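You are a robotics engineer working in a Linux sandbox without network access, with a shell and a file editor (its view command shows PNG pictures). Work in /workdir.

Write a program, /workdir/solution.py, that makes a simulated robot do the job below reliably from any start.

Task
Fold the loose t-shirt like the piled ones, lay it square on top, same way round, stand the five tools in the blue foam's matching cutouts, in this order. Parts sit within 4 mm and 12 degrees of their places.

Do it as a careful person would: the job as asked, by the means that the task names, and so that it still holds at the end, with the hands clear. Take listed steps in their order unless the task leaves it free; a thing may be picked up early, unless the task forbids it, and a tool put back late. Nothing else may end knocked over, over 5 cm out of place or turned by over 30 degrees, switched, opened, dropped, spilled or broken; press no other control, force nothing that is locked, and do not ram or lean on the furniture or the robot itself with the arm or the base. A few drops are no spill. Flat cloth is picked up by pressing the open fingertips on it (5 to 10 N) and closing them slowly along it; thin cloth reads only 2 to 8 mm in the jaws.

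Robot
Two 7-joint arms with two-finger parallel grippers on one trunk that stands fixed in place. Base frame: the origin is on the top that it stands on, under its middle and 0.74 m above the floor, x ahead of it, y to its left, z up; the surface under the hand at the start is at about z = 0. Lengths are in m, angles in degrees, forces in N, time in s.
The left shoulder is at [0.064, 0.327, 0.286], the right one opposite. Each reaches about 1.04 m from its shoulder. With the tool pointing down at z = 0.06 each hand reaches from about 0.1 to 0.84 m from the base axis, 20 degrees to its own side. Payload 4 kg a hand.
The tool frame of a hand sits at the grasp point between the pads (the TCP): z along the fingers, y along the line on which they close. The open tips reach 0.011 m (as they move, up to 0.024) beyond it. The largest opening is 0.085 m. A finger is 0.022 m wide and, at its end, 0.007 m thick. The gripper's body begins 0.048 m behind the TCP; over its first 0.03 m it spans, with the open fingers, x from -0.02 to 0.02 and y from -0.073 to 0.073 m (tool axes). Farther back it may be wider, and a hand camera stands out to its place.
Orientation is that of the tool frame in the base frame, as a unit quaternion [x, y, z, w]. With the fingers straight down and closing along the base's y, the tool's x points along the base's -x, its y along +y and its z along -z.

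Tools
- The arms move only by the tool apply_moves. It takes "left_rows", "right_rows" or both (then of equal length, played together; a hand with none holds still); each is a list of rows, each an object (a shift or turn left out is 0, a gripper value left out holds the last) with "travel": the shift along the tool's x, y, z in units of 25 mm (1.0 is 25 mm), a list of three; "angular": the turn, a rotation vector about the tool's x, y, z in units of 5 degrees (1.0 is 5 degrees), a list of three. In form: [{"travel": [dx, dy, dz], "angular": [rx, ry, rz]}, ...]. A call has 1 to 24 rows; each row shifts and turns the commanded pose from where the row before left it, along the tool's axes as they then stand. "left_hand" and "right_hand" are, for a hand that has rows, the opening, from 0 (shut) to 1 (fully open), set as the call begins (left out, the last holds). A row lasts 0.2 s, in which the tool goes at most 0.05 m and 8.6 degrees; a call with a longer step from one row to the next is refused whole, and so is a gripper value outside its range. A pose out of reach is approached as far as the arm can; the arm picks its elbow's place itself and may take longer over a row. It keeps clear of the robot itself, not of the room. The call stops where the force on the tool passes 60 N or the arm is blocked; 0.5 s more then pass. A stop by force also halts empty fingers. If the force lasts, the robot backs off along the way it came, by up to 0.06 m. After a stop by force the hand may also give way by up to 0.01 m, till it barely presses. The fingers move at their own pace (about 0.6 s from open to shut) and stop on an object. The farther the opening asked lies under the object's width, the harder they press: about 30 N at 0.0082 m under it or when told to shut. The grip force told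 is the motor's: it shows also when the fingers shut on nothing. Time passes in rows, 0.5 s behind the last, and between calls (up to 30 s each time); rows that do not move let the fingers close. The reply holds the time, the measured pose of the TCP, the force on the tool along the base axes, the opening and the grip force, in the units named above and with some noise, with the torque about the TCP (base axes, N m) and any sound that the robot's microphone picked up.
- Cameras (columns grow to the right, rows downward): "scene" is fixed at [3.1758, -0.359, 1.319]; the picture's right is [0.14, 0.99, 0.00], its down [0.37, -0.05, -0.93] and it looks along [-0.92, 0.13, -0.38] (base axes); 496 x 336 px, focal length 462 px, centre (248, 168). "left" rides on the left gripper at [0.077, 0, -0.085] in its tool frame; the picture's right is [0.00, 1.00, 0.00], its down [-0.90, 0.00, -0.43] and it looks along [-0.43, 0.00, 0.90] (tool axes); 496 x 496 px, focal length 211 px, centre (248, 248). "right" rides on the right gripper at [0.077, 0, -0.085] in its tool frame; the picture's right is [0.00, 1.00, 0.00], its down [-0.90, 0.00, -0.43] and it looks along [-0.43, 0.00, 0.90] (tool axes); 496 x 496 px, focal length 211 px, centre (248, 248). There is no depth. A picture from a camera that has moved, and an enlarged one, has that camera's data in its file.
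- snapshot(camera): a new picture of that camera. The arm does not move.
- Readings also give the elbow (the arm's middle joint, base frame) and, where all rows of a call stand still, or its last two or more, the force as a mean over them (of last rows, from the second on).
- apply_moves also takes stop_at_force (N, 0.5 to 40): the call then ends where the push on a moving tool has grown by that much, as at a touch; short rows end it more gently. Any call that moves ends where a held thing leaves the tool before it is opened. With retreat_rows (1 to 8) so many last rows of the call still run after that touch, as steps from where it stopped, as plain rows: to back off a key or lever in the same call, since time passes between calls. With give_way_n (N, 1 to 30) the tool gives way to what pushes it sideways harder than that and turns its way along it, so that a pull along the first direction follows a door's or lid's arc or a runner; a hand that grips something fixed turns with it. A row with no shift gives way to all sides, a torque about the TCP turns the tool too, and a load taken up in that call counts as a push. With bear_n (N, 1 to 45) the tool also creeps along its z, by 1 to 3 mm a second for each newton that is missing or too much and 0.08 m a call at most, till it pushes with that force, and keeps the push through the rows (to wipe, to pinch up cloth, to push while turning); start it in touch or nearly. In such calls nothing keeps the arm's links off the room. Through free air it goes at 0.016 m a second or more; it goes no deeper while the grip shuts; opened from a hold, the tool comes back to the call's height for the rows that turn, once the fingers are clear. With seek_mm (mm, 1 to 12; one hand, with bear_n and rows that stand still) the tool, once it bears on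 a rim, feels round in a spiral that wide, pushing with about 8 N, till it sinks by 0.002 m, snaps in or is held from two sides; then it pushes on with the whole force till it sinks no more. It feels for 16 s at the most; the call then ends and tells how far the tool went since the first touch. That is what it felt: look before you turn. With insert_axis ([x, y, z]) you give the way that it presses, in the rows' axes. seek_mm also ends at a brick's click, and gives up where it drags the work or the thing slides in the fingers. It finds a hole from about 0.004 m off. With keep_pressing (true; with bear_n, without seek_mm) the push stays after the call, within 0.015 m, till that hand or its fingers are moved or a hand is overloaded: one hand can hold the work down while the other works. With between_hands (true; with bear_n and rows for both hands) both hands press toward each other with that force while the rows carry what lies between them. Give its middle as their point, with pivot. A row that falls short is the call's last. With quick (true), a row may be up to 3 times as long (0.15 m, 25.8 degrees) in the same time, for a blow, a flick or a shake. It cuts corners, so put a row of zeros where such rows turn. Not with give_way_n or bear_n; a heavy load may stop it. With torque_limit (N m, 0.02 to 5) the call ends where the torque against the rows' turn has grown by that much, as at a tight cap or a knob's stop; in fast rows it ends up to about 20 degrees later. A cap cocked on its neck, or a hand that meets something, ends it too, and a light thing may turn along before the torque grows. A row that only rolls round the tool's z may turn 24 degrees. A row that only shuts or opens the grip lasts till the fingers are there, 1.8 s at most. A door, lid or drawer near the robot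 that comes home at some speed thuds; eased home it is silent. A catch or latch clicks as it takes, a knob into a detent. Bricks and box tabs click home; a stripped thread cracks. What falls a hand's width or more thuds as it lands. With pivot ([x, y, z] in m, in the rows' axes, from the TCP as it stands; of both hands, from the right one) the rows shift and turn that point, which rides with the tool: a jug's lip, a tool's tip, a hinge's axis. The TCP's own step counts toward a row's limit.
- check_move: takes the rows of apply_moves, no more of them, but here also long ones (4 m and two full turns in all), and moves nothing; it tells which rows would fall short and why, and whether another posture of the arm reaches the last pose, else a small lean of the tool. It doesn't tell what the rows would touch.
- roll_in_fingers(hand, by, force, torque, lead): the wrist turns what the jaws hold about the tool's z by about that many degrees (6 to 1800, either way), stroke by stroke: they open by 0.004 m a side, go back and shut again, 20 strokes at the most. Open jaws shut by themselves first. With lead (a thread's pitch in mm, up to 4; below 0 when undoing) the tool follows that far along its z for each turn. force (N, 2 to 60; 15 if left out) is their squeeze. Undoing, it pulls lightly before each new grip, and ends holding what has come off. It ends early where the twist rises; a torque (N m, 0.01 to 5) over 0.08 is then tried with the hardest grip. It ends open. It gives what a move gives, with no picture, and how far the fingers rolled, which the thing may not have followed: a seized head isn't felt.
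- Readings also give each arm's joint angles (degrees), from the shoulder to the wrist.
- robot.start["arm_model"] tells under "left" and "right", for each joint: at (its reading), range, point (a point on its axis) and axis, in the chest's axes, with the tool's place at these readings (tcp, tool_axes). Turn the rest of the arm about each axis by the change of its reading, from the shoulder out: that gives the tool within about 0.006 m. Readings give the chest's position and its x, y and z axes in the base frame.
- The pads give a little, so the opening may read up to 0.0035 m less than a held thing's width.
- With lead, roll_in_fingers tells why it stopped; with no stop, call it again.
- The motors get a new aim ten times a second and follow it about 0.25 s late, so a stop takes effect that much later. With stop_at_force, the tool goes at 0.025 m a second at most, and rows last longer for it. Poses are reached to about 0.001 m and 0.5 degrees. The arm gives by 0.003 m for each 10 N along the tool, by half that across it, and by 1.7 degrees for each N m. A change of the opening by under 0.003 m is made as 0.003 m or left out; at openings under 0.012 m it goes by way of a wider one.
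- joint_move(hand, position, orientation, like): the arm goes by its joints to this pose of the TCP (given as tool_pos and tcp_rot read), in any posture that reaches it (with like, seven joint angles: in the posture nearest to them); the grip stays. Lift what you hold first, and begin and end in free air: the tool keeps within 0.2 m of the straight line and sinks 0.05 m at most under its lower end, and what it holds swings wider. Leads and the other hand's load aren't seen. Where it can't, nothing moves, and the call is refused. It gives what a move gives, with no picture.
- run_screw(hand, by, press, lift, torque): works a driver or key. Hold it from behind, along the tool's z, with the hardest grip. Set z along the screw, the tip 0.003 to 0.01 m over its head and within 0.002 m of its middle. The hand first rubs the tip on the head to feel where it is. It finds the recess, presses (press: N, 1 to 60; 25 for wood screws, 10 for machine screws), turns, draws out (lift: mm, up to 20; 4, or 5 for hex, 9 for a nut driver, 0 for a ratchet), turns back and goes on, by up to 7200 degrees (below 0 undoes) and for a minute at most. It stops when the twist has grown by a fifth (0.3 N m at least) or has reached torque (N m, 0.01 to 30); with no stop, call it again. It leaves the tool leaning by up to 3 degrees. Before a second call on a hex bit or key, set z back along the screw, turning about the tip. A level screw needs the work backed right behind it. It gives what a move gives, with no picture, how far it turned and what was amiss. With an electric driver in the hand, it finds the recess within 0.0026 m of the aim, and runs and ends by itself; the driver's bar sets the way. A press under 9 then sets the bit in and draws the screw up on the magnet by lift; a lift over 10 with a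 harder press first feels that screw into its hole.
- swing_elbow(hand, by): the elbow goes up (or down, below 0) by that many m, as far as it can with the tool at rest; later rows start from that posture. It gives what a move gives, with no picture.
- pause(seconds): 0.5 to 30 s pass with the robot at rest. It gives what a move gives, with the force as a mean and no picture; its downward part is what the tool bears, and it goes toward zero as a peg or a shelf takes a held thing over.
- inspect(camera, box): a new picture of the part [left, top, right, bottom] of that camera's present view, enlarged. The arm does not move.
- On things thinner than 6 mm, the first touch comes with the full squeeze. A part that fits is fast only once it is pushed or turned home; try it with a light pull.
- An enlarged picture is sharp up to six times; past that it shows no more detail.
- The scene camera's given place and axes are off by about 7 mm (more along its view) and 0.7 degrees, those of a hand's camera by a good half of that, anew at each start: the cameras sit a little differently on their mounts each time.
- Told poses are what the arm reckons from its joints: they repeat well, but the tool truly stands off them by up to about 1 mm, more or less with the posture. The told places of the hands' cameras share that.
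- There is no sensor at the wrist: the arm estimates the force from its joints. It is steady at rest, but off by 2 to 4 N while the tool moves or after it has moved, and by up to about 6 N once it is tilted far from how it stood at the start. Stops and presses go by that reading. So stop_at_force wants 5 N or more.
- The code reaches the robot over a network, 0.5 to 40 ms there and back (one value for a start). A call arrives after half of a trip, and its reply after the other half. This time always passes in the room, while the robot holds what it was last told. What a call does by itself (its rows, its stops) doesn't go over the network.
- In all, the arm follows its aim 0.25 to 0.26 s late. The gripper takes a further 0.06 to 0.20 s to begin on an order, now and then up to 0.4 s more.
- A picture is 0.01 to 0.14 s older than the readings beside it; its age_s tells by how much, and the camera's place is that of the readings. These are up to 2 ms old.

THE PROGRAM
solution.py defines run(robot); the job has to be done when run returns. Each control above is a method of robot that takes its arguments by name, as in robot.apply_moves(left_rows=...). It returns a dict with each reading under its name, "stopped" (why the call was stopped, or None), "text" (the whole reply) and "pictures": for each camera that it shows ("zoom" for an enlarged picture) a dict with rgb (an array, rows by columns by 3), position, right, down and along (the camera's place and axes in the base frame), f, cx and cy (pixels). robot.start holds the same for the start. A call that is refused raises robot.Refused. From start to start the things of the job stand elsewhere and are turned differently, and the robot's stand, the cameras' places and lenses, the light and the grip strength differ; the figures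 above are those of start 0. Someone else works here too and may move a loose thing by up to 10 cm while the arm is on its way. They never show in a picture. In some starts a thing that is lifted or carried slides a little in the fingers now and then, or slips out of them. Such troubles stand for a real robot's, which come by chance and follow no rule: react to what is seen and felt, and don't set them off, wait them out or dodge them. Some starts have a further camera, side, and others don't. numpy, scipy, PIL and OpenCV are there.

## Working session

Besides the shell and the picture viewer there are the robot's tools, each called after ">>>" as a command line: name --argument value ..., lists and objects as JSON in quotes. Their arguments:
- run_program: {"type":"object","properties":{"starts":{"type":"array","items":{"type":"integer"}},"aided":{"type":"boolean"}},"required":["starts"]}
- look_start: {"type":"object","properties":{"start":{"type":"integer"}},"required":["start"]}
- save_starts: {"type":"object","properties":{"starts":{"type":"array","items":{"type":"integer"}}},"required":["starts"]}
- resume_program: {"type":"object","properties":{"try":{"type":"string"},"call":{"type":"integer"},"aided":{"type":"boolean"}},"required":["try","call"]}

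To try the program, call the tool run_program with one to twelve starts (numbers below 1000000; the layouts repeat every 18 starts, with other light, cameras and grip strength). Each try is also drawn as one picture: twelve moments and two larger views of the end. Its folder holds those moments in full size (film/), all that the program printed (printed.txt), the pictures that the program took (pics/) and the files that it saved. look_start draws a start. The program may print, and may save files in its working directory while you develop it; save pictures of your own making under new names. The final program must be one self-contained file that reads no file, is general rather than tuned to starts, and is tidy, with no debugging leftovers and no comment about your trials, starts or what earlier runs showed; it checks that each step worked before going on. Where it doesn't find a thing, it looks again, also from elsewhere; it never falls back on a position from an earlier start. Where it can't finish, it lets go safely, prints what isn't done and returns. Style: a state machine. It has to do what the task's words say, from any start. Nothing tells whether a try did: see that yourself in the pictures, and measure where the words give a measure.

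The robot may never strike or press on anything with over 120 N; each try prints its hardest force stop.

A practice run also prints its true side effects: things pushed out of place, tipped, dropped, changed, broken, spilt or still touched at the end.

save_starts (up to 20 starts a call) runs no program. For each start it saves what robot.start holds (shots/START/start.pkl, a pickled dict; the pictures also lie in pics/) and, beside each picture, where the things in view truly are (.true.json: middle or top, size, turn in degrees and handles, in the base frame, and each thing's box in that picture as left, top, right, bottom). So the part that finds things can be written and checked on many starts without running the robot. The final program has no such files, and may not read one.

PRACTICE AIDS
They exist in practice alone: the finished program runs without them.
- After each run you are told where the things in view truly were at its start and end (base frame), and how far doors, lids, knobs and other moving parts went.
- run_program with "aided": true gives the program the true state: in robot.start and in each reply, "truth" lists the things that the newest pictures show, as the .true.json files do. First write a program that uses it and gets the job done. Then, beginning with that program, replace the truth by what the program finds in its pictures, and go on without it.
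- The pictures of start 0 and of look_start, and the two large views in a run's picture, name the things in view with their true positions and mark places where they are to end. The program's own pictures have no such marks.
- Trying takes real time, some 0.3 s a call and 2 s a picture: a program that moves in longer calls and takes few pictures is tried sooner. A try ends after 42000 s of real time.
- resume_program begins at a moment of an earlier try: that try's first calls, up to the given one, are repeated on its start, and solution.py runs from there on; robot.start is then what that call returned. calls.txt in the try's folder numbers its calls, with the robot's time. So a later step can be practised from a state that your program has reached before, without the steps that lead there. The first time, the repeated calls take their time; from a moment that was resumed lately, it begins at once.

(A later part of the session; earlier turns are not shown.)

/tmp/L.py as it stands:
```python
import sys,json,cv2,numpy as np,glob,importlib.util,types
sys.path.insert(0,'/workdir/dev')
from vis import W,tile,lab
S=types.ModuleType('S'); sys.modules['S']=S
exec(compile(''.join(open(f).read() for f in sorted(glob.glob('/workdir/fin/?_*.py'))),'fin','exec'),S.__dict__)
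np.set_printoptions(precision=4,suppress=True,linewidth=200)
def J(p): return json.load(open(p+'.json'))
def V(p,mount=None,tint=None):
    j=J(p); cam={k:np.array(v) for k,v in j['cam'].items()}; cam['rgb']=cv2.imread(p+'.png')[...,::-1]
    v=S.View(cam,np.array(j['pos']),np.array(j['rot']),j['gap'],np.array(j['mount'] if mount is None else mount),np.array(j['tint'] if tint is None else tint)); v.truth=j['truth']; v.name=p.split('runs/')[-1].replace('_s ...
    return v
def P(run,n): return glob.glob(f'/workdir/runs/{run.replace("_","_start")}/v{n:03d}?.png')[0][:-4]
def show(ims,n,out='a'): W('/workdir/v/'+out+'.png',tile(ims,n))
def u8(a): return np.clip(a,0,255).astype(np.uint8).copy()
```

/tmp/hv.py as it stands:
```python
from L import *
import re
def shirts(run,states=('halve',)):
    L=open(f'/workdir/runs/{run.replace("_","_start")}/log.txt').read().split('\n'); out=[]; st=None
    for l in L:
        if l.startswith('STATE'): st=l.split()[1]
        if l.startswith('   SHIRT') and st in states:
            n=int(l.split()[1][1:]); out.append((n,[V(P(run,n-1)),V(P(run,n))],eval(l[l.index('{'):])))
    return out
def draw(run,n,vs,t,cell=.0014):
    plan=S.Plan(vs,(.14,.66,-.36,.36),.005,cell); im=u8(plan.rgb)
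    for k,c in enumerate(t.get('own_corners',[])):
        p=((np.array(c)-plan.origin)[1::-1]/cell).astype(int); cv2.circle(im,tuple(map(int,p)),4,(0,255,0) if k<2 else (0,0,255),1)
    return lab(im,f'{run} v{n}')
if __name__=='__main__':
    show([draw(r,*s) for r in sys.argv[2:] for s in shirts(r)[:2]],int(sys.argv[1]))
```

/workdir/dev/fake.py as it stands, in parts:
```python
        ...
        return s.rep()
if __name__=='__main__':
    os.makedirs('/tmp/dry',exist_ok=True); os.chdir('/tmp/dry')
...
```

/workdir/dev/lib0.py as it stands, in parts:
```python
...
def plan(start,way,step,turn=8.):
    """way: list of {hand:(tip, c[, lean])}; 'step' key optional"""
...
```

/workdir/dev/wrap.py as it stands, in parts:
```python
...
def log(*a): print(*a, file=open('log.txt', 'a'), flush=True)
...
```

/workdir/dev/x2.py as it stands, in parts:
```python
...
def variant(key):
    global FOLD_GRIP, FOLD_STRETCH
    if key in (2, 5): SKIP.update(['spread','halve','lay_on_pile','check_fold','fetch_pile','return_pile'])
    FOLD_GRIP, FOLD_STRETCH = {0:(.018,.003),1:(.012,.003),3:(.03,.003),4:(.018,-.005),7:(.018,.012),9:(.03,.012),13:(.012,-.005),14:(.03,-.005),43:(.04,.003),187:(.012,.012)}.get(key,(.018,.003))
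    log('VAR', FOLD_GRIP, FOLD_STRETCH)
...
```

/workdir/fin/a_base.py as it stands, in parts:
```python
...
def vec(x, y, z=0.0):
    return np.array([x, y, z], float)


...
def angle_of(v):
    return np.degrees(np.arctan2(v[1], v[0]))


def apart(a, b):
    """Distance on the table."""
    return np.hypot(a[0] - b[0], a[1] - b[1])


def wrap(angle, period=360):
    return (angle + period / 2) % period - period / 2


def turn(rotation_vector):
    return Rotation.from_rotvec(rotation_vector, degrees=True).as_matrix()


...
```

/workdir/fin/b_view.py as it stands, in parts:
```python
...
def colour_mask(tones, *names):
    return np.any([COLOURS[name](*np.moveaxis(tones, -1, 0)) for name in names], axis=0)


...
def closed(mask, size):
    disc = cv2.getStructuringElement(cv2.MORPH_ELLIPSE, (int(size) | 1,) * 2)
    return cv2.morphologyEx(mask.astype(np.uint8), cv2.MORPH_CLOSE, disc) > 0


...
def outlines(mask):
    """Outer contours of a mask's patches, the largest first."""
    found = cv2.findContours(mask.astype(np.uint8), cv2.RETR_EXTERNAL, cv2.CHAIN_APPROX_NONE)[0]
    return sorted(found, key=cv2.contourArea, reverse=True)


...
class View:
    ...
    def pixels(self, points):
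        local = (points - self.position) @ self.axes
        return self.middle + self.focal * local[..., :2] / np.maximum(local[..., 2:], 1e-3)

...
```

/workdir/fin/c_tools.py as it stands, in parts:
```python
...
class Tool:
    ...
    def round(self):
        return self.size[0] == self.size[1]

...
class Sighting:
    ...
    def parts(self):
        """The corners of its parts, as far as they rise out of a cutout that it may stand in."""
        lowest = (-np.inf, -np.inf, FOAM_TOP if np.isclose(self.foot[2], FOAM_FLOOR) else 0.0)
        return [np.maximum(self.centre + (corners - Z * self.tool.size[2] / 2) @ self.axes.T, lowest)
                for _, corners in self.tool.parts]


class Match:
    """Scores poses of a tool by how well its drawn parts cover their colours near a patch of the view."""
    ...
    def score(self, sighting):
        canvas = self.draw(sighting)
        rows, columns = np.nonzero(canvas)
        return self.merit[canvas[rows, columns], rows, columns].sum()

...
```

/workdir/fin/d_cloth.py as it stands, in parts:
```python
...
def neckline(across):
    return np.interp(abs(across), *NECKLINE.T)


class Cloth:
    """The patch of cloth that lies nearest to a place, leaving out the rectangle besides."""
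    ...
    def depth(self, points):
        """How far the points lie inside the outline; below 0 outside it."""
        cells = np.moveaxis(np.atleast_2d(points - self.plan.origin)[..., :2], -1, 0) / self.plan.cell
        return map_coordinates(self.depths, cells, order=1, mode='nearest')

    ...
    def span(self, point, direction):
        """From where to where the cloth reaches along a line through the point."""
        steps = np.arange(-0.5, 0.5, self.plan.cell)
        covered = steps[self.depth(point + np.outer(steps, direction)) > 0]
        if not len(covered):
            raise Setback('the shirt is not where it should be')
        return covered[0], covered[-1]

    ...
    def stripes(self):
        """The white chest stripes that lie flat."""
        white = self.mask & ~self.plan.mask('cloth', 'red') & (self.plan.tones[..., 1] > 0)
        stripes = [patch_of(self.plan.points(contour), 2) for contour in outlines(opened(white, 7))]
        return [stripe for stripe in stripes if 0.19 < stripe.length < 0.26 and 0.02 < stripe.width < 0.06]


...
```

```bash
cd /workdir; sed -n '335,404p' runs/015_start7/log.txt | cut -c1-230 | sed 's/array//g; s/np.float64//g'; echo; awk '/held thing left/{c++} c>=1' runs/015_start9/log.txt | head -60 | cut -c1-230| sed 's/array//g; s/np.float64//g'
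```

```text
[365] joint t=584.1 real=4942  | l [0.5407 0.8524 0.1498] f47 g85.1 F[0.0, -0.9, 1.4] gf0.1 q[-47  60   1  32  -1  83   1] 
[366] apply t=584.8 real=4945  | l [0.5404 0.8514 0.1404] f48 g85.1 F[-0.8, -1.0, 1.4] gf0.1 q[-47  60   1  34  -1  81   0] 
   spot penlight v368 (([0.5541, 0.867 , 0.036 ]), 'q', (1.0), 'stands') ('err', ([ 0.1,  1. , -0. ]), (-65.0), 'tilt', 0)
[369] apply t=586.2 real=4950  | l [0.5554 0.8683 0.0853] f48 g45.2 F[0.5, 0.1, 1.4] gf0.1 q[-47  66   1  30  -2  77   0] 
[370] apply t=588.9 real=4958 {'stop_at_force': 8} | l [0.5553 0.8681 0.038 ] f47 g45.2 F[-0.4, 2.0, 1.8] gf0.1 q[-47  69   2  34  -1  72   1] 
[371] apply t=590.0 real=4962  | l [0.5552 0.8682 0.0382] f47 g23.1 F[-0.5, 2.1, 1.9] gf28.6 q[-47  69   2  34  -1  72   1] 
[372] apply t=595.5 real=4983  | l [0.4271 0.4828 0.0567] f24 g23.1 F[0.9, 0.6, 3.7] gf28.8 q[-24  28  -3 120   5  26  -6] 
[373] apply t=600.8 real=5004  | l [0.3235 0.0146 0.1231] f-3 g23.1 F[-0.4, 0.6, -0.2] gf28.5 q[ 52  23  -2 111   8  43 -56] 
[374] apply t=602.7 real=5011  | l [ 0.3228 -0.1167  0.1227] f-9 g23.1 F[1.3, 1.7, 0.7] gf28.4 q[ 60  34  -4  90   9  52 -59] 
   foam moved? v375 False
[376] apply t=603.7 real=5016  | l [ 0.3216 -0.1159  0.1221] f-10 g23.1 F[1.5, 1.9, 0.9] gf28.4 q[ 60  34  -4  90   9  52 -59] 
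[377] apply t=606.3 real=5025 {'stop_at_force': 6} | l [ 0.3223 -0.1161  0.0975] f-10 g23.1 F[-0.3, 0.8, 1.8] gf29.4 q[ 59  37  -5  92  11  49 -60] stopped in row 10 (left hand): the force on the tool changed by as much as was ask
   touch 0.0585
[378] apply t=607.0 real=5028  | l [ 0.3219 -0.1158  0.1156] f-10 g23.1 F[-0.4, 0.5, -0.6] gf28.5 q[ 59  35  -6  90  10  51 -60] 
   foam moved? v379 False
[380] apply t=607.9 real=5033  | l [ 0.3238 -0.1167  0.1152] f-10 g23.1 F[-0.7, 0.4, -1.1] gf29.1 q[ 58  36  -6  90  10  52 -59] 
[381] apply t=610.1 real=5041 {'stop_at_force': 6} | l [ 0.324  -0.1167  0.0976] f-10 g23.1 F[-0.8, 1.1, 0.1] gf28.9 q[ 59  37  -5  91  10  49 -60] stopped in row 8 (left hand): the force on the tool changed by as much as was aske
   touch 0.0586
[382] apply t=610.8 real=5044  | l [ 0.3238 -0.116   0.1154] f-10 g23.1 F[-1.3, 0.6, -0.6] gf29.0 q[ 59  35  -6  90  10  51 -59] 
   foam moved? v383 False
[384] apply t=611.7 real=5049  | l [ 0.3199 -0.1164  0.1156] f-10 g23.1 F[-1.6, -0.1, -0.9] gf28.5 q[ 59  35  -6  91  10  51 -60] 
[385] apply t=614.9 real=5060 {'stop_at_force': 6} | l [ 0.3192 -0.1155  0.0779] f-10 g23.1 F[-1.6, 1.2, 1.1] gf28.5 q[ 60  38  -5  93  11  46 -61] stopped in row 13 (left hand): the force on the tool changed by as much as was ask
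   touch 0.0389
   foam moved? v386 False
   MOVED penlight [0.332, -0.117, 0.058] [0.288, -0.116, 0.034] 90
[387] apply t=616.0 real=5065  | l [ 0.3192 -0.1156  0.0777] f-10 g38.3 F[-1.3, 0.8, 0.4] gf0.1 q[ 60  38  -5  93  11  46 -61] 
[388] apply t=617.1 real=5068  | l [ 0.3135 -0.1146  0.1503] f-10 g38.3 F[0.2, 2.0, -1.1] gf0.1 q[ 55  35  -8  84   5  62 -54] 
[389] joint t=621.7 real=5079  | l [0.42   0.5598 0.2798] f20 g38.3 F[0.2, 0.9, 0.6] gf0.0 q[-31  17   2  87  -1  76  14] 
[390] apply t=622.9 real=5082  | l [0.4203 0.5604 0.2804] f20 g85.1 F[-0.7, 1.9, 1.7] gf0.1 q[-31  17   2  87   0  76  13] 
[391] apply t=625.6 real=5089  | r [ 0.3025 -0.1297  0.1488] f40 g85.1 F[-1.3, -1.1, 1.3] gf0.0 q[ 37  12  -2 121   1  47   0] 
   spot penlight v393 (([ 0.2975, -0.115 ,  0.0375]), 'q', (0.57), ([-1.,  0.,  0.])) ('err', ([9.5, 1. , 3.5]), (-83.9), 'tilt', 90)
SETBACK stand_tools the penlight does not stand in its cutout
STATE stand_tools call 393
[394] apply t=628.3 real=5098  | r [ 0.3802 -0.4196  0.2815] f-0 g85.1 F[-0.5, -0.5, 0.0] gf0.1 q[  5   4  23 103  -2  73  18] 
[395] apply t=630.6 real=5105  | l [0.5414 0.9243 0.1387] f51 g85.1 F[-1.2, 0.2, -0.3] gf0.1 q[-49  62   9  33  -9  72   3] 
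   spot padlock v397 (([0.5543, 0.9397, 0.038 ]), 'q', (0.77), 'stands') ('err', ([0.3, 0.7, 0. ]), (0.5), 'tilt', 0)
[398] joint t=636.8 real=5124  | l [ 0.2878 -0.061   0.2001] f-60 g85.1 F[-0.4, 0.9, 0.5] gf0.1 q[58 24 -2 92  1 64 -1] 
[399] apply t=637.6 real=5126  | l [ 0.287  -0.0604  0.1998] f-60 g85.1 F[-0.8, 0.9, 0.5] gf0.2 q[58 24 -2 92  1 64 -1] 
   foam [ 0.3121 -0.1042  0.    ] -89.2 {'padlock': ([ 0.3579, -0.1635])} ([0.312, -0.105, 0.011], 91.0)
[403] joint t=643.8 real=5144  | l [0.5419 0.9243 0.1495] f51 g85.1 F[0.6, 1.2, 1.8] gf0.0 q[-51  61  -2  32   2  72  -1] 
[404] apply t=644.5 real=5146  | l [0.5422 0.9237 0.1417] f51 g85.1 F[1.7, 1.1, 0.9] gf0.1 q[-52  61  -2  34   2  70  -1] 
   spot padlock v406 (([0.5545, 0.9401, 0.038 ]), 'q', (0.78), 'stands') ('err', ([0.5, 1.1, 0. ]), (0.5), 'tilt', 0)
[407] apply t=646.9 real=5153  | l [0.5554 0.9423 0.088 ] f52 g35.6 F[0.5, 1.2, 0.2] gf0.1 q[-51  68  -1  28   2  69  -1] 
[408] apply t=650.2 real=5160 {'stop_at_force': 8} | l [0.5565 0.9424 0.0227] f51 g35.6 F[-1.3, 1.1, 1.1] gf0.0 q[-51  71  -1  34   2  60  -1] 
[409] apply t=651.1 real=5162  | l [0.5565 0.9424 0.0228] f51 g22.1 F[-1.3, 0.8, 1.3] gf28.4 q[-51  71  -1  34   2  60  -1] 
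[410] apply t=656.9 real=5181  | l [0.5667 0.4343 0.0398] f-3 g22.1 F[-0.8, 0.7, 0.5] gf28.8 q[-23  38 -12 108   8  20  10] 
[411] apply t=662.2 real=5201  | l [ 0.5718 -0.0911  0.0396] f-59 g22.1 F[-0.4, 0.4, 0.6] gf28.5 q[ 26  53 -20  75  16  40  11] 
[412] apply t=665.3 real=5213  | l [ 0.358  -0.1664  0.1059] f-89 g22.1 F[-0.9, 2.7, 0.9] gf28.7 q[ 35  42 -32  90  19  41  19] 
   foam moved? v413 False
[414] apply t=666.2 real=5218  | l [ 0.3584 -0.1664  0.1057] f-89 g22.1 F[-1.3, 2.1, 1.1] gf28.6 q[ 35  42 -32  89  19  42  19] 
[415] apply t=670.7 real=5234 {'stop_at_force': 6} | l [ 0.3579 -0.1671  0.0439] f-89 g22.1 F[-2.6, 2.1, -0.2] gf29.1 q[ 37  47 -28  92  22  34  17] stopped in row 20 (left hand): the force on the tool changed by as much as was as
   touch 0.0215
[416] apply t=671.4 real=5237  | l [ 0.3571 -0.1667  0.0623] f-89 g22.1 F[-1.2, 1.1, 1.2] gf28.8 q[ 36  46 -30  92  21  35  18] 
   foam moved? v417 False
[418] apply t=672.2 real=5242  | l [ 0.3585 -0.169   0.0629] f-89 g22.1 F[-2.1, 0.8, 1.0] gf28.3 q[ 36  46 -30  91  21  36  18] 
[419] apply t=675.1 real=5255 {'stop_at_force': 6} | l [ 0.3582 -0.1697  0.0307] f-89 g22.1 F[-1.7, 0.7, 1.5] gf28.8 q[ 38  48 -27  93  23  31  16] stopped in row 11 (left hand): the force on the tool changed by as much as was ask
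   touch 0.0082
   foam moved? v420 False
[421] apply t=676.1 real=5260  | l [ 0.3585 -0.1691  0.0307] f-89 g36.0 F[-1.3, -0.1, 1.4] gf0.1 q[ 38  48 -27  92  23  32  16] 
[422] apply t=677.8 real=5264  | l [ 0.3569 -0.1548  0.1502] f-89 g36.0 F[-0.3, -0.3, 1.3] gf0.1 q[ 45  44 -27  70  20  70  17] 
[423] joint t=681.9 real=5274  | l [0.42   0.5605 0.2803] f20 g36.0 F[-1.2, -0.6, 0.2] gf0.1 q[-32  17   2  87  -1  76  13] 
[424] apply t=683.1 real=5277  | l [0.4203 0.5602 0.2795] f20 g85.1 F[-0.7, -0.5, 1.3] gf0.0 q[-31  17   2  87   0  76  13] 
[425] apply t=686.4 real=5285  | r [ 0.3576 -0.1865  0.1395] f90 g85.1 F[-1.5, -0.2, 0.5] gf0.0 q[ 23  15  -3 120   1  46  64] 
   spot padlock v427 (([ 0.3601, -0.1646,  0.046 ]), 'q', (0.71), 'stands') ('err', ([2.1, 0.4, 0. ]), (-0.2), 'tilt', 0)
[428] apply t=690.8 real=5299  | r [ 0.2778 -0.1161  0.14  ] f2 g85.1 F[-0.3, 0.7, -0.1] gf0.0 q[ 50  11   7 124  -2  44 -40] 
   spot penlight v430 (([ 0.2912, -0.1149,  0.0375]), 'q', (0.72), ([-1.,  0.,  0.])) ('err', ([3.2, 0.1, 3.5]), (-87.8), 'tilt', 90)
[431] apply t=692.3 real=5305  | r [ 0.2907 -0.1144  0.0654] f-2 g45.2 F[-1.6, 0.1, 0.9] gf0.1 q[ 50  23   9 128  -7  30 -37] 
[432] apply t=693.3 real=5309 {'stop_at_force': 8} | r [ 0.2909 -0.1142  0.0624] f-2 g45.2 F[-1.0, -0.1, 2.3] gf0.1 q[ 50  23   9 128  -7  29 -37] stopped in row 2 (right hand): the force on the tool changed by as much as was aske
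SETBACK stand_tools the fingers came down on something at the penlight
[433] apply t=694.2 real=5312  | r [ 0.2909 -0.1142  0.0624] f-2 g53.1 F[-1.0, -0.2, 1.4] gf0.1 q[ 50  23   9 128  -7  29 -37] 

[401] apply t=657.1 real=6567  | l [ 0.357  -0.167   0.1051] f-89 g0.0 F[-1.5, 0.2, 0.5] gf28.7 q[ 35  42 -31  90  18  40  20] stopped in row 1 (left hand): the held thing left the tool; the commanded pose is now the measured one
SETBACK stand_tools stopped in row 1 (left hand): the held thing left the tool; the commanded pose is now the measured one
[402] apply t=658.2 real=6571  | l [ 0.3571 -0.1669  0.1049] f-89 g28.8 F[-1.6, 0.1, 0.4] gf0.0 q[ 35  42 -31  90  18  40  20] 
[403] apply t=659.9 real=6576  | l [ 0.3565 -0.1518  0.1507] f-89 g28.8 F[-0.9, -0.1, 1.2] gf0.0 q[ 44  44 -27  71  20  70  17] 
STATE stand_tools call 403
[404] joint t=664.8 real=6589  | l [0.5417 0.8563 0.1497] f48 g28.8 F[-0.5, 1.4, -0.1] gf0.1 q[-48  60  -2  33   2  81   0] 
[405] apply t=666.0 real=6593  | l [0.5417 0.8561 0.1398] f47 g85.3 F[-2.3, 0.2, 0.7] gf0.1 q[-48  60  -2  34   2  80   0] 
   spot penlight v407 (([0.5555, 0.8707, 0.036 ]), 'q', (1.0), 'stands') ('err', ([ 0.5,  0.7, -0. ]), (27.0), 'tilt', 0)
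[408] joint t=671.6 real=6611  | l [ 0.2866 -0.0611  0.1997] f-60 g85.3 F[-0.7, 1.1, 0.2] gf0.0 q[59 24 -1 92  1 64 -1] 
[409] apply t=672.3 real=6613  | l [ 0.2865 -0.0624  0.1996] f-60 g85.3 F[-1.1, 1.2, 0.5] gf0.1 q[58 24 -2 92  0 64  0] 
   foam [ 0.3119 -0.1048  0.    ] -89.4 {} ([0.311, -0.106, 0.011], 90.0)
SETBACK stand_tools the cutout for the penlight is not in view
STATE stand_tools call 412
[413] joint t=677.7 real=6631  | l [0.4195 0.5609 0.2794] f20 g85.3 F[-2.2, 1.4, 2.1] gf0.0 q[-32  17   1  87   0  76  14] 
[414] apply t=678.4 real=6633  | l [0.4208 0.5596 0.2805] f20 g85.3 F[-2.2, 2.4, 2.3] gf0.0 q[-32  17   1  87   0  76  13] 
[415] apply t=681.5 real=6643  | r [ 0.3567 -0.1838  0.1928] f91 g84.8 F[0.5, 0.1, -0.5] gf0.1 q[ 30  10   5 114  -1  56  66] 
   spot padlock v417 (([ 0.3585, -0.1824,  0.041 ]), 'q', (0.72), ([-1.,  0.,  0.])) ('err', ([ 1.5,  1.6, -1. ]), (0.7), 'tilt', 64)
[418] apply t=683.1 real=6650  | r [ 0.3582 -0.1822  0.0732] f91 g36.0 F[-0.6, 0.8, -0.4] gf0.0 q[ 30  23   5 125  -4  32  69] 
[419] apply t=685.4 real=6657 {'stop_at_force': 8} | r [ 0.3588 -0.1822  0.0283] f91 g36.0 F[0.3, 0.3, -0.5] gf0.1 q[ 30  30   4 127  -5  24  69] 
[420] apply t=686.4 real=6661  | r [ 0.3588 -0.1821  0.0284] f91 g22.0 F[0.0, 0.5, -0.5] gf35.4 q[ 30  30   4 127  -5  24  69] 
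[421] apply t=691.7 real=6682  | r [ 0.528  -0.06    0.0249] f210 g22.0 F[-0.1, 1.5, -2.4] gf36.1 q[ 15  51 -27  84  27  52 160] 
[422] apply t=692.4 real=6686  | r [ 0.5282 -0.0602  0.0244] f-150 g22.0 F[-0.8, 1.5, -2.0] gf36.0 q[ 14  51 -27  85  27  51 160] 
[423] apply t=694.9 real=6698 {'stop_at_force': 6} | r [ 0.5278 -0.0609  0.0245] f-104 g22.0 F[0.5, -0.8, -1.1] gf35.8 q[  -3   90 -101   84   91  101  175] 
   TEXT ['right hand out of reach, approached as far as the arm can: row 7 (row 7: joint 7 at its end (1 is at the shoulder); short by 0.0 m and 6.0 degrees)']
SETBACK stand_tools apply_moves was refused: row 1 steps farther than a row can; nothing moved
[425] apply t=696.1 real=6703  | r [ 0.5277 -0.0626  0.0659] f-104 g22.0 F[-0.3, 0.4, -2.6] gf36.0 q[  -2   88 -105   82   89  105  175] 
   TEXT ['right hand out of reach, approached as far as the arm can: row 3 (row 3: joint 7 at its end (1 is at the shoulder); short by 0.022 m and 1.0 degrees)']
   MOVED lockout padlock [0.528, -0.061, 0.079] [0.559, 0.022, 0.011] 90
[426] apply t=697.2 real=6707  | r [ 0.5278 -0.0627  0.0659] f-104 g36.0 F[-0.1, 0.1, -1.9] gf0.1 q[  -2   88 -105   82   89  105  175] 
[427] apply t=698.6 real=6711  | r [ 0.5259 -0.0626  0.1495] f-104 g36.0 F[0.5, 0.8, -0.2] gf0.1 q[   1   85 -117   78   91  118  176] 
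STATE stand_tools call 427
[428] joint t=707.3 real=6736  | r [ 0.38   -0.4199  0.2803] f-0 g36.0 F[-0.2, 1.0, -1.7] gf0.0 q[-20   4  -4 103   0  73  16] 
[429] apply t=708.5 real=6740  | r [ 0.3801 -0.4199  0.2801] f0 g85.3 F[-0.1, 0.8, -1.9] gf0.1 q[-20   4  -4 103   0  73  16] 
[430] apply t=711.0 real=6747  | l [0.5413 0.856  0.1404] f47 g85.3 F[-1.3, -0.4, 0.4] gf0.0 q[-46  60   8  33  -7  81   3] 
   spot penlight v432 (([0.5557, 0.8709, 0.036 ]), 'q', (1.0), 'stands') ('err', ([ 0.7,  0.9, -0. ]), (27.0), 'tilt', 0)
[433] joint t=716.5 real=6765  | l [ 0.2865 -0.061   0.1999] f-60 g85.3 F[-0.4, 1.4, 0.7] gf0.1 q[59 24 -2 92  1 64 -1] 
[434] apply t=717.2 real=6767  | l [ 0.2871 -0.0621  0.2001] f-60 g85.3 F[-1.1, 2.0, 0.7] gf0.1 q[58 24 -2 92  1 64  0] 
   foam [ 0.3127 -0.1053  0.    ] -89.2 {'padlock': ([ 0.3584, -0.1645])} ([0.312, -0.106, 0.011], 91.0)
SETBACK stand_tools the cutout for the penlight is not in view
STATE stand_tools call 437
[438] joint t=722.4 real=6786  | l [0.4203 0.5606 0.2796] f20 g85.3 F[-0.1, 0.1, 1.1] gf0.0 q[-33  17   0  87   0  76  13] 
[439] apply t=723.1 real=6788  | l [0.4194 0.5595 0.2804] f20 g85.3 F[0.2, 0.0, 0.8] gf0.0 q[-33  17   0  87   0  76  13] 
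[440] apply t=726.6 real=6799  | r [ 0.523  -0.084   0.1675] f76 g85.3 F[0.4, 1.7, -1.5] gf0.1 q[ 16  37 -21  79  14  67  37] 
   spot padlock v442 None ('err', None, None, 'tilt', 90)
[443] apply t=729.4 real=6809  | r [ 0.5014 -0.0767  0.2486] f30 g85.3 F[0.3, 0.8, 0.7] gf0.0 q[ 23  29 -11  74   6  76  -4] 
   spot padlock v445 (([0.559 , 0.0229, 0.011 ]), 'q', (0.89), ([0., 1., 0.])) ('err', ([0. , 0.9, 0. ]), (89.3), 'tilt', 90)
[446] apply t=732.7 real=6821  | r [0.5676 0.0036 0.1397] f114 g85.3 F[0.7, 0.5, 0.2] gf0.2 q[ 21  51 -28  60  22  75  68] 
   spot padlock v448 (([0.56  , 0.0219, 0.011 ]), 'q', (0.84), ([0., 1., 0.])) ('err', ([ 1. , -0.1,  0. ]), (89.6), 'tilt', 90)
[449] apply t=734.7 real=6830  | r [0.5601 0.023  0.0351] f114 g52.5 F[-0.8, -0.1, -2.0] gf0.1 q[ 24  57 -26  66  24  61  64] 
[450] apply t=737.2 real=6838 {'stop_at_force': 8} | r [0.5596 0.0214 0.0076] f114 g52.5 F[0.6, 0.3, -0.1] gf0.0 q[ 24  59 -25  68  25  58  64] 
[451] apply t=738.8 real=6843  | r [0.56   0.0213 0.0077] f114 g38.0 F[0.9, 0.9, -0.3] gf35.5 q[ 23  60 -25  67  25  59  64] 
[452] apply t=742.7 real=6859  | r [ 0.5017 -0.0203  0.0237] f35 g38.0 F[0.4, 0.9, -0.8] gf35.4 q[32 48 -6 85  6 47 -4] 
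[453] apply t=743.4 real=6862  | r [ 0.503  -0.0204  0.0245] f35 g38.0 F[-0.3, 1.6, -2.1] gf35.2 q[32 48 -6 85  6 48 -4] 
[454] apply t=745.5 real=6869 {'stop_at_force': 6} | r [ 0.5023 -0.0202  0.0078] f35 g38.0 F[-1.1, 1.7, 0.2] gf35.6 q[32 49 -6 86  6 46 -5] stopped in row 7 (right hand): the force on the tool changed by as much as was asked; the 
   touch 0.0008
[455] apply t=746.4 real=6872  | r [ 0.5023 -0.0203  0.0078] f35 g52.0 F[-1.1, 1.9, -0.1] gf0.0 q[32 49 -6 86  6 45 -5] 
[456] apply t=747.7 real=6876  | r [ 0.5013 -0.0209  0.1506] f35 g52.0 F[-0.1, 2.3, -0.3] gf0.1 q[31 38 -7 78  5 64 -4] 
[457] apply t=749.0 real=6881  | r [ 0.487  -0.0311  0.1393] f35 g85.3 F[0.1, 2.9, -1.0] gf0.0 q[31 36 -7 83  5 61 -4] 
   spot padlock v459 (([ 0.5042, -0.0196,  0.011 ]), 'q', (0.86), ([0., 1., 0.])) ('err', ([ 0.2, -0.6,  0. ]), (-89.9), 'tilt', 90)
[460] apply t=751.6 real=6890  | r [ 0.4984 -0.0228  0.0367] f34 g52.0 F[0.4, 0.5, 0.8] gf0.1 q[ 33  72  -5  34   3 104  -2] 
```

```bash
cd /tmp; cat > /tmp/held.py <<'E'
from L import *
def held(pattern):
    out=[]
    for d in sorted(glob.glob(pattern)):
        run=d.split('/')[-1].replace('_start','_'); prev=None
        for l in open(d+'/log.txt'):
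            if l.startswith('   foam moved?'):
                n=int(l.split()[2][1:]); j=J(P(run,n)); R=np.array(j['rot']); p=np.array(j['pos'])
                ts=[t for t in j['truth'] if any(k.name in t['name'] for k in S.TOOLS) and 'foam' not in t['name']]
                if not ts: continue
                t=min(ts,key=lambda t:np.linalg.norm(np.array(t['centre'])-p)); tool=[k for k in S.TOOLS if k.name in t['name']][0]
                off=(np.array(t['centre'])-p)@R-np.array([0,0,0.024+tool.grip-tool.size[2]/2])
                out.append((run,n,tool,off*1000,t.get('tilt'),prev is None or n-prev>6)); prev=n
    return out
if __name__=='__main__':
    H=held('/workdir/runs/01[2-5]_start*'); print(len([h for h in H if h[5]]))
    for run,n,tool,off,tilt,first in H:
        if first and (abs(off).max()>2.6 or tilt>2): print(run,n,tool.name,off.round(1),tilt)
E
python3 held.py; ls -d /workdir/runs/01* | tr '\n' ' '
```

```text
61
015_187 403 penlight [ 2.9  0.9 -0.2] 1
015_187 470 penlight [ 3.2  0.1 -0.2] 0
015_4 422 padlock [ 3.   0.1 -0.3] 0
015_7 324 tape [ 0.8 -0.4  4.2] 0
015_7 347 jar [-2.8 -0.1 -0.3] 0
015_7 375 penlight [11.2 -0.9 18. ] 3
015_9 400 padlock [ 1.9  1.8 76. ] 41
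015_9 530 padlock [ 1.5 -0.4  4.3] 1
/workdir/runs/010_start0 /workdir/runs/010_start1 /workdir/runs/010_start13 /workdir/runs/010_start14 /workdir/runs/010_start3 /workdir/runs/010_start4 /workdir/runs/010_start43 /workdir/runs/010_start7 /workdir/runs/011_start0 /workdir/runs/011_start1 /workdir/runs/011_start13 /workdir/runs/011_start14 /workdir/runs/011_start3 /workdir/runs/011_start7 /workdir/runs/012_start0 /workdir/runs/012_start1 /workdir/runs/012_start13 /workdir/runs/012_start14 /workdir/runs/012_start187 /workdir/runs/012_start3 /workdir/runs/012_start4 /workdir/runs/012_start43 /workdir/runs/012_start7 /workdir/runs/012_start9 /workdir/runs/013_start0 /workdir/runs/013_start1 /workdir/runs/013_start13 /workdir/runs/013_start14 /workdir/runs/013_start187 /workdir/runs/013_start3 /workdir/runs/013_start4 /workdir/runs/013_start43 /workdir/runs/013_start7 /workdir/runs/013_start9 /workdir/runs/014_start0 /workdir/runs/014_start1 /workdir/runs/014_start2 /workdir/runs/014_start3 /workdir/runs/015_start0 /workdir/runs/015_start1 /workdir/runs/015_start13 /workdir/runs/015_start14 /workdir/runs/015_start187 /workdir/runs/015_start2 /workdir/runs/015_start3 /workdir/runs/015_start4 /workdir/runs/015_start43 /workdir/runs/015_start5 /workdir/runs/015_start7 /workdir/runs/015_start9 
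```

```bash
cd /tmp; cat > /tmp/held2.py <<'E'
from held import *
H=held('/workdir/runs/015_start*'); ims=[]
for run,n,tool,off,tilt,first in H:
    if first and run in ('015_7','015_4','015_9','015_2'):
        v=V(P(run,n)); ims.append(lab(cv2.resize(u8(v.rgb[170:420,123:373]),(380,380),interpolation=cv2.INTER_CUBIC),f'{run} {n} {off.round(0)}'))
show(ims,5)
E
python3 held2.py
```

```text
(no output)
```

View /workdir/v/a.png

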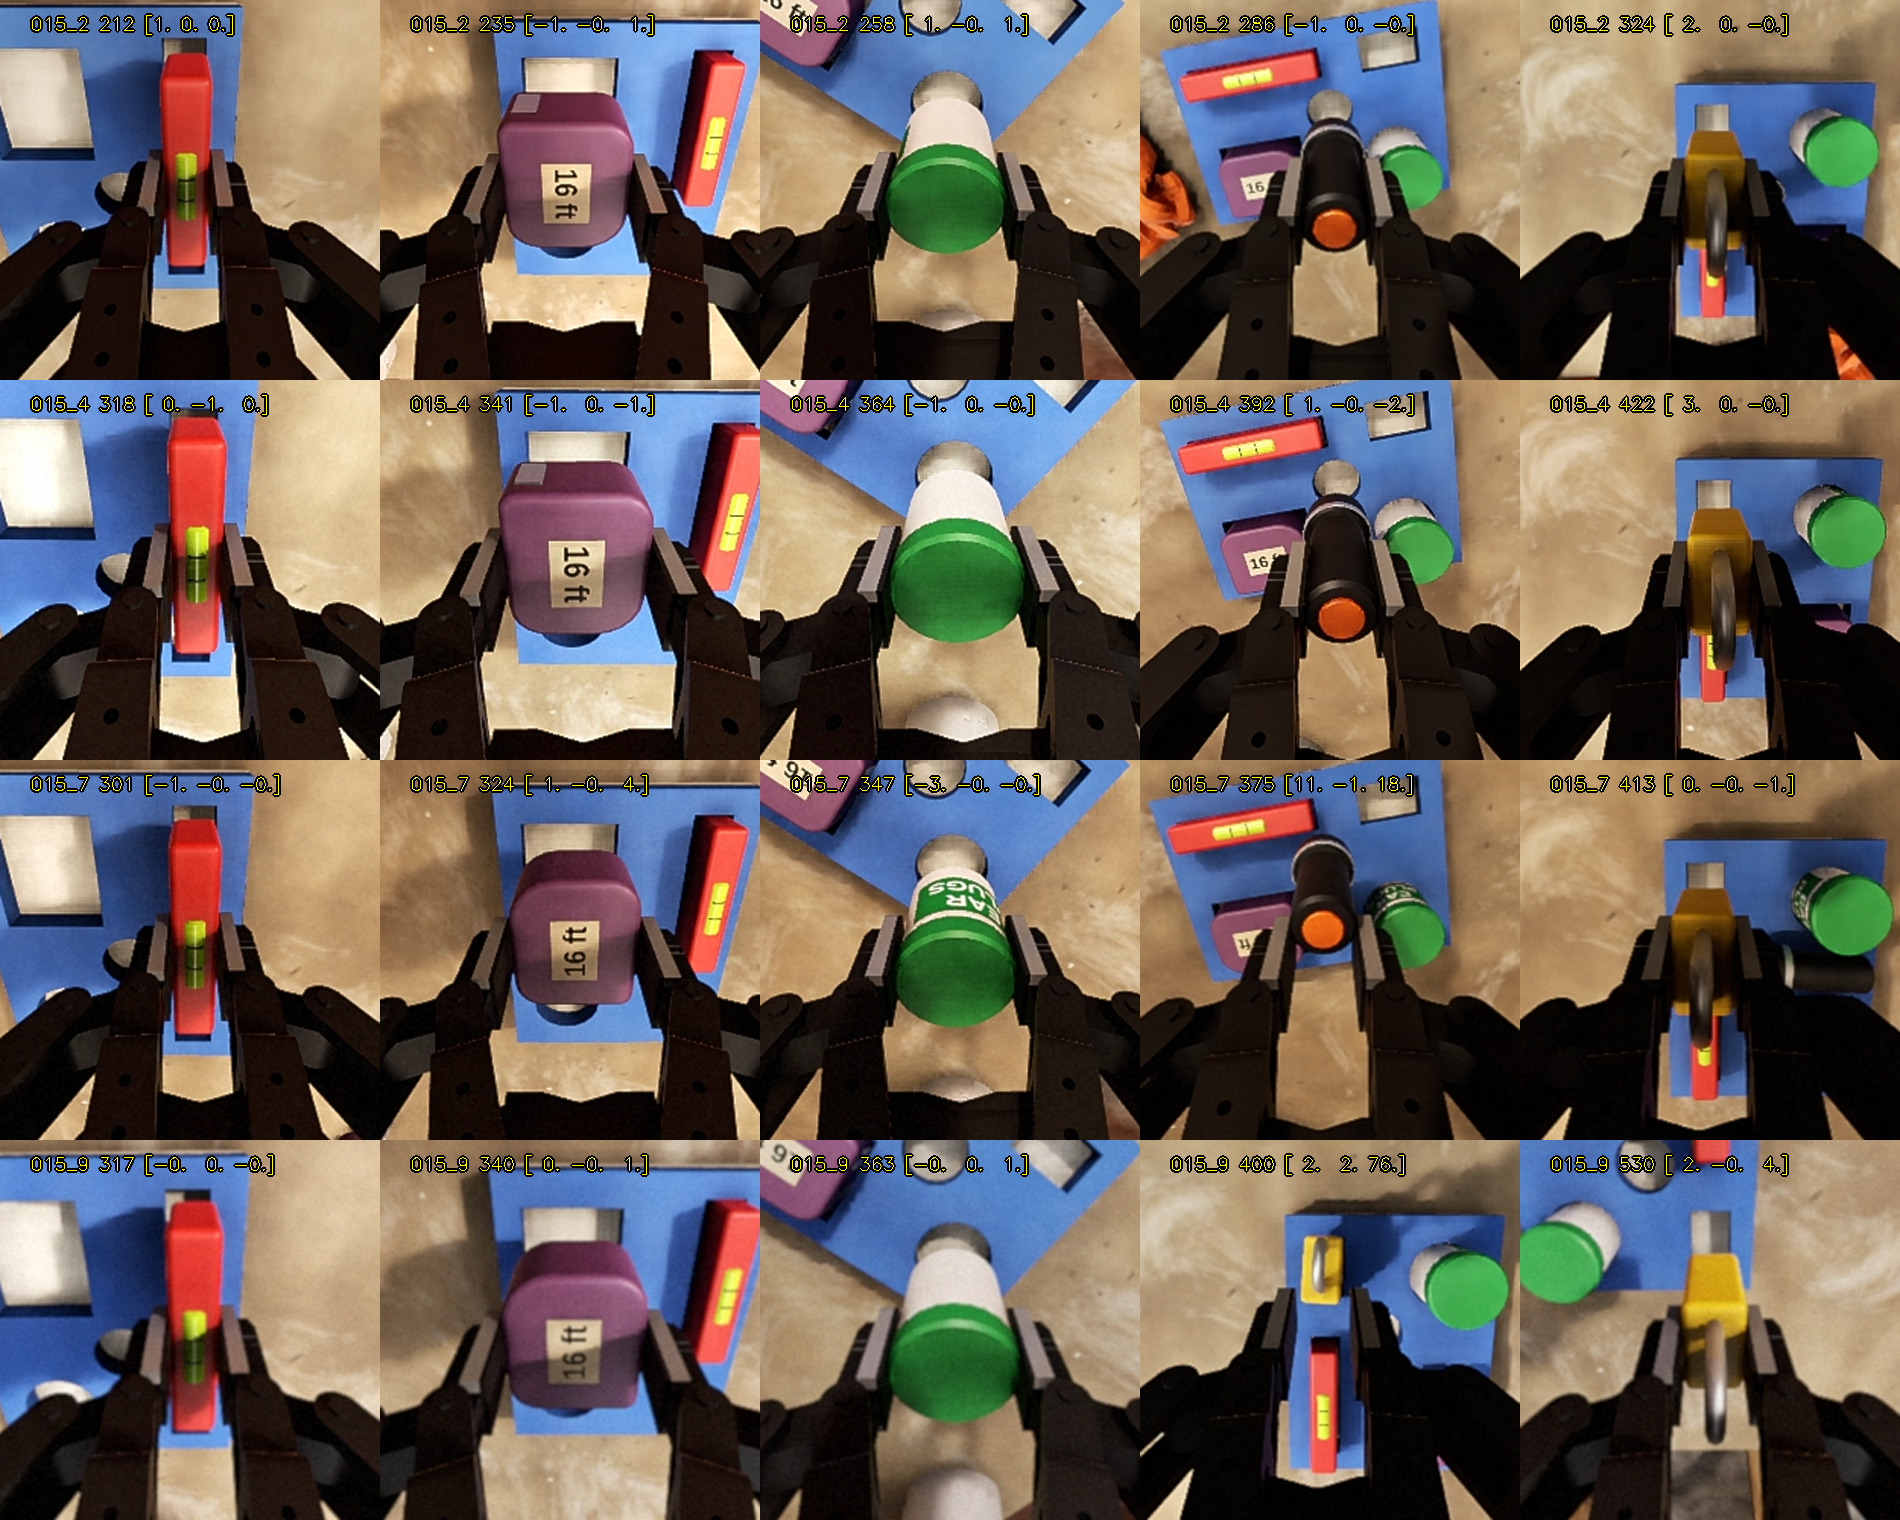

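```bash
cd /tmp; cat > /tmp/cl.py <<'E'
from hv import *
from scipy.optimize import least_squares
def collar(self,half):
    across = np.linspace(-half, half, 81)
    template = np.column_stack([S.neckline(across), across, 0 * across])
    def misfit(pose): return self.depth(S.vec(*pose[:2]) + template @ S.turn(S.Z * pose[2]).T)
    middle = self.plan.grid[self.mask].mean(axis=0) * (1, 1, 0)
    near_edge = [middle + y * S.Y + self.span(middle + y * S.Y, S.X)[0] * S.X for y in np.arange(-0.08, 0.081, 0.01)]
    guesses = [(x - S.neckline(0), y, yaw) for x, y, _ in near_edge for yaw in range(-20, 21, 4)]
    best = min(guesses, key=lambda pose: np.minimum(abs(misfit(pose)), 0.01).sum())
    pose = least_squares(misfit, best, x_scale=(0.01, 0.01, 3), loss='soft_l1', f_scale=0.003).x
    return pose, abs(misfit(pose)).mean()
for r in '015_1 015_13 015_43 015_187 015_7 015_0 015_3 015_9 015_4'.split():
    for n,vs,t in shirts(r,('halve','lay_on_pile'))[:3]:
        c=S.Cloth(vs,S.vec(.4,-.015),.005); st=c.stripes()
        print(r,n,t['neck'][:2],*[f"| {p[0]-t['neck'][0]:.3f} {p[1]-t['neck'][1]:.3f} {p[2]:5.1f} e{e*1000:.1f}" for p,e in (collar(c,h) for h in (.16,.12,.1))], st and (round(S.wrap(st[0].yaw-90,180),1),round(S.angle_of(st[0].centre-S.vec(*collar(c,.12)[0][:2])),1), round(S.apart(st[0].centre,collar(c,.12)[0]),3)))
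E
python3 cl.py
```

```text
015_1 197 [0.283, 0.015] | -0.015 0.000   0.1 e1.3 | -0.015 -0.001   0.7 e1.1 | -0.015 -0.000   0.8 e1.1 []
015_1 227 [0.24, -0.012] | -0.019 0.001  -3.8 e3.4 | -0.018 0.001  -2.9 e3.6 | -0.017 0.002  -1.8 e2.9 (np.float64(-2.9), np.float64(-4.3), np.float64(0.258))
015_1 264 [0.24, -0.012] | -0.019 -0.002  -3.5 e3.5 | -0.017 0.000  -2.8 e3.7 | -0.016 0.004  -1.3 e2.9 (np.float64(-3.1), np.float64(-4.2), np.float64(0.258))
015_13 192 [0.276, 0.033] | -0.014 0.002  -1.2 e1.2 | -0.014 0.002  -0.7 e1.3 | -0.014 0.002  -1.0 e1.2 []
015_13 216 [0.229, -0.018] | -0.020 0.002  -3.2 e3.6 | -0.018 0.003  -2.1 e3.9 | -0.016 0.006  -0.4 e3.0 (np.float64(0.0), np.float64(-2.1), np.float64(0.255))
015_13 220 [0.229, -0.018] | -0.019 0.001  -3.1 e3.4 | -0.018 0.002  -2.2 e3.8 | -0.016 0.000  -2.3 e3.0 (np.float64(0.0), np.float64(-1.9), np.float64(0.255))
015_43 180 [0.273, 0.027] | -0.014 -0.001  -0.4 e1.4 | -0.014 -0.002   0.3 e1.3 | -0.014 -0.001   0.4 e1.2 []
015_43 210 [0.24, -0.016] | -0.019 0.002  -3.1 e3.8 | -0.017 0.001  -1.7 e3.7 | -0.016 0.004   0.2 e2.8 (np.float64(-2.4), np.float64(-3.7), np.float64(0.259))
015_43 214 [0.24, -0.016] | -0.019 0.003  -3.2 e3.8 | -0.017 0.002  -1.6 e3.7 | -0.016 0.003  -0.3 e2.9 (np.float64(-2.3), np.float64(-3.9), np.float64(0.259))
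015_187 186 [0.285, 0.015] | -0.017 0.000   0.3 e1.4 | -0.017 -0.001   0.9 e1.0 | -0.017 -0.001   1.0 e1.0 []
015_187 216 [0.23, -0.017] | -0.021 -0.001   0.3 e3.7 | -0.019 0.000   1.5 e3.6 | -0.018 0.000   2.1 e2.9 (np.float64(-0.0), np.float64(-1.7), np.float64(0.263))
015_187 220 [0.23, -0.017] | -0.022 -0.000   0.3 e3.8 | -0.020 0.001   1.8 e3.7 | -0.018 0.001   2.7 e3.0 (np.float64(-0.0), np.float64(-2.0), np.float64(0.263))
015_7 180 [0.28, 0.042] | -0.015 -0.000  -1.5 e1.2 | -0.015 -0.000  -1.0 e1.3 | -0.014 0.000  -1.1 e1.1 []
015_7 206 [0.236, -0.019] | -0.018 -0.001  -0.3 e3.0 | -0.017 -0.003  -0.1 e3.2 | -0.016 0.002   1.2 e2.7 (np.float64(-0.2), np.float64(0.7), np.float64(0.267))
015_7 236 [0.236, -0.019] | -0.018 -0.001  -0.3 e3.0 | -0.016 -0.002  -0.2 e3.2 | -0.015 -0.004  -0.8 e2.6 (np.float64(0.0), np.float64(0.6), np.float64(0.267))
015_0 184 [0.289, 0.033] | -0.018 -0.000  -0.4 e1.3 | -0.018 0.001  -0.0 e1.0 | -0.018 0.000   0.2 e0.9 []
015_0 212 [0.24, -0.017] | -0.021 -0.001  -1.8 e3.0 | -0.020 0.000  -0.9 e3.2 | -0.020 0.002   0.2 e2.8 (np.float64(-1.5), np.float64(-1.5), np.float64(0.267))
015_0 243 [0.24, -0.017] | -0.021 -0.002  -1.6 e3.1 | -0.020 -0.001  -0.9 e3.3 | -0.020 0.002   0.1 e2.7 (np.float64(-1.7), np.float64(-1.2), np.float64(0.267))
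015_3 184 [0.29, 0.019] | -0.015 0.000   0.2 e1.3 | -0.015 0.001   0.8 e1.1 | -0.015 0.000   1.0 e1.0 []
015_3 210 [0.242, -0.019] | -0.018 -0.001  -2.3 e3.0 | -0.017 0.000  -1.9 e3.4 | -0.016 0.004  -0.5 e2.7 (np.float64(-3.5), np.float64(-2.6), np.float64(0.266))
015_3 241 [0.242, -0.019] | -0.019 -0.001  -2.4 e2.9 | -0.017 -0.000  -2.2 e3.2 | -0.016 0.004  -0.9 e2.7 (np.float64(-3.6), np.float64(-2.4), np.float64(0.266))
015_9 183 [0.292, 0.023] | -0.016 -0.000   0.4 e1.6 | -0.015 0.000   1.0 e1.3 | -0.015 0.001   0.8 e1.2 []
015_9 213 [0.239, -0.014] | -0.019 0.002  -2.4 e3.4 | -0.018 -0.000  -2.0 e3.4 | -0.017 -0.002  -2.1 e2.6 (np.float64(-1.7), np.float64(-2.2), np.float64(0.264))
015_9 244 [0.239, -0.014] | -0.019 0.000  -2.0 e3.4 | -0.018 0.000  -1.6 e3.5 | -0.017 0.001  -1.1 e2.7 (np.float64(-1.5), np.float64(-2.3), np.float64(0.264))
015_4 191 [0.28, 0.04] | -0.017 0.002  -0.9 e1.4 | -0.017 0.001  -0.0 e1.2 | -0.017 0.001  -0.1 e1.1 []
015_4 217 [0.236, -0.021] | -0.020 0.001  -1.1 e3.0 | -0.019 0.001  -0.2 e3.2 | -0.017 0.002   0.7 e2.6 (np.float64(-0.8), np.float64(-0.8), np.float64(0.267))
015_4 247 [0.23, -0.025] | -0.022 -0.000   4.1 e3.4 | -0.020 -0.000   5.0 e3.4 | -0.019 -0.000   5.5 e2.7 (np.float64(5.5), np.float64(4.7), np.float64(0.262))
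```

```bash
cd /tmp; cat > /tmp/held3.py <<'E'
from held import *
H=held('/workdir/runs/01[2-5]_start*'); out={}
for run,n,tool,off,tilt,first in H:
    if not first: continue
    v=V(P(run,n)); j=J(P(run,n)); R=np.array(j['rot']); p=np.array(j['pos'])
    pad=p+R[:,2]*.012; foot=pad-S.Z*(tool.grip+.012); yaw=S.angle_of(R[:,0])
    s=S.Sighting(tool,foot+S.Z*tool.size[2]/2,S.turn(S.Z*yaw))
    k=2 if tool.name=='penlight' else 0
    px=v.pixels(s.parts()[k]); colour=tool.parts[k][0]
    mask=S.closed(S.colour_mask(v.tones,colour),3)
    cs=[c for c in S.outlines(mask) if cv2.contourArea(c)>100]
    mid=tuple(px.mean(axis=0))
    c=max(cs,key=lambda c: cv2.pointPolygonTest(c,mid,True))
    rows=c[:,0,1]
    out.setdefault(tool.name,[]).append(f"{rows.min()-px[:,1].min():.0f}/{rows.max()-px[:,1].max():.0f}({off[0]:.0f},{off[2]:.0f})")
for k,v in out.items(): print(k,*v)
E
python3 held3.py
```

```text
level -0/-57(0,-0) -1/-55(1,0) 1/2(-0,-0) 1/-55(-0,0) 1/-52(1,0) 1/-53(-1,0) -3/1(0,0) 3/-58(-1,-1) -2/-55(2,0) 1/-57(-1,-0) 1/-56(-0,-0)
tape 3/1(1,-0) 4/0(-0,-1) 2/4(0,-0) 4/-0(-1,2) -1/-3(2,-0) 3/-2(0,-0) -1/-5(2,0) 4/3(-1,1) 4/2(-0,-1) 2/5(-1,-1) 4/3(-0,0) 1/6(2,0) -1/1(1,4) 2/0(0,1)
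jar 2/-0(1,0) 5/2(-2,0) 2/-1(-1,-0) 2/-1(-1,1) 3/-0(-0,1) 2/0(0,1) 1/-1(1,1) 3/1(-1,-1) 0/-1(-1,-0) 3/-1(-1,0) -22/2(1,0) 3/-1(-3,-0) 1/-2(-0,1)
penlight -1/-0(-0,-0) -313/57(-2,-0) -305/61(-2,1) 31/103(0,-2) 3/-12(1,-2) -302/48(3,-0) -302/39(3,-0) 0/1(-1,-0) 6/8(1,-2) -311/63(-2,-0) -38/-39(11,18)
padlock 1/-37(2,1) 4/-47(1,-0) 6/-1(-0,2) 7/-48(-0,0) 3/-26(2,-0) 5/-48(0,1) 4/21(3,-0) 5/-47(0,-0) 2/-45(1,0) 7/-36(0,-1) -13/-54(2,76) -1/-41(2,4)
```

```bash
cd /tmp; cat > /tmp/held4.py <<'E'
from held import *
import time
from dataclasses import replace
H=held('/workdir/runs/01[2-5]_start*'); out={}
for run,n,tool,off,tilt,first in H:
    if not first: continue
    v=V(P(run,n)); j=J(P(run,n)); R=np.array(j['rot']); p=np.array(j['pos'])
    pad=p+R[:,2]*.012; foot=pad-S.Z*(tool.grip+.012); yaw=S.angle_of(R[:,0])
    s=S.Sighting(tool,foot+S.Z*tool.size[2]/2,S.turn(S.Z*yaw))
    px=v.pixels(np.vstack(s.parts())); hull=cv2.convexHull(px.astype(np.int32))
    z=v.position[2]; v.position=v.position.copy(); v.position[2]=.13; m=S.Match(v,tool,hull); v.position[2]=z
    t=time.time()
    sl=max(((x,zz) for x in range(-12,13,1) for zz in range(-4,25,2)),key=lambda q: m.score(replace(s,centre=s.centre+R@S.vec(q[0],0,q[1])/1000)))
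    out.setdefault(tool.name,[]).append(f"{sl[0]},{sl[1]}({off[0]:.0f},{off[2]:.0f})")
print(time.time()-t)
for k,v in out.items(): print(k,*v)
E
python3 held4.py
```

```text
0.12792038917541504
level -2,2(0,-0) -2,0(1,0) -2,0(-0,-0) -4,2(-0,0) -4,2(1,0) -6,4(-1,0) -1,2(0,0) -5,2(-1,-1) -2,2(2,0) -2,2(-1,-0) -3,2(-0,-0)
tape 0,0(1,-0) -1,0(-0,-1) 0,0(0,-0) 0,0(-1,2) 2,0(2,-0) 0,0(0,-0) 2,0(2,0) 0,-2(-1,1) -1,0(-0,-1) 2,-2(-1,-1) -3,2(-0,0) 1,0(2,0) 1,4(1,4) 0,0(0,1)
jar 1,0(1,0) 10,-4(-2,0) -1,2(-1,-0) -1,2(-1,1) 10,-4(-0,1) 7,-4(0,1) 1,0(1,1) 2,-2(-1,-1) 1,0(-1,-0) 10,-4(-1,0) 9,-4(1,0) 11,-4(-3,-0) -1,2(-0,1)
penlight -2,4(-0,-0) -8,4(-2,-0) -7,4(-2,1) -4,-4(0,-2) 1,-2(1,-2) -2,2(3,-0) -2,2(3,-0) -1,2(-1,-0) -1,-2(1,-2) -2,2(-2,-0) 10,18(11,18)
padlock -7,12(2,1) -6,6(1,-0) -10,8(-0,2) -9,8(-0,0) -8,10(2,-0) -5,4(0,1) -11,12(3,-0) -6,6(0,-0) -8,12(1,0) -10,8(0,-1) 0,24(2,76) -6,12(2,4)
```

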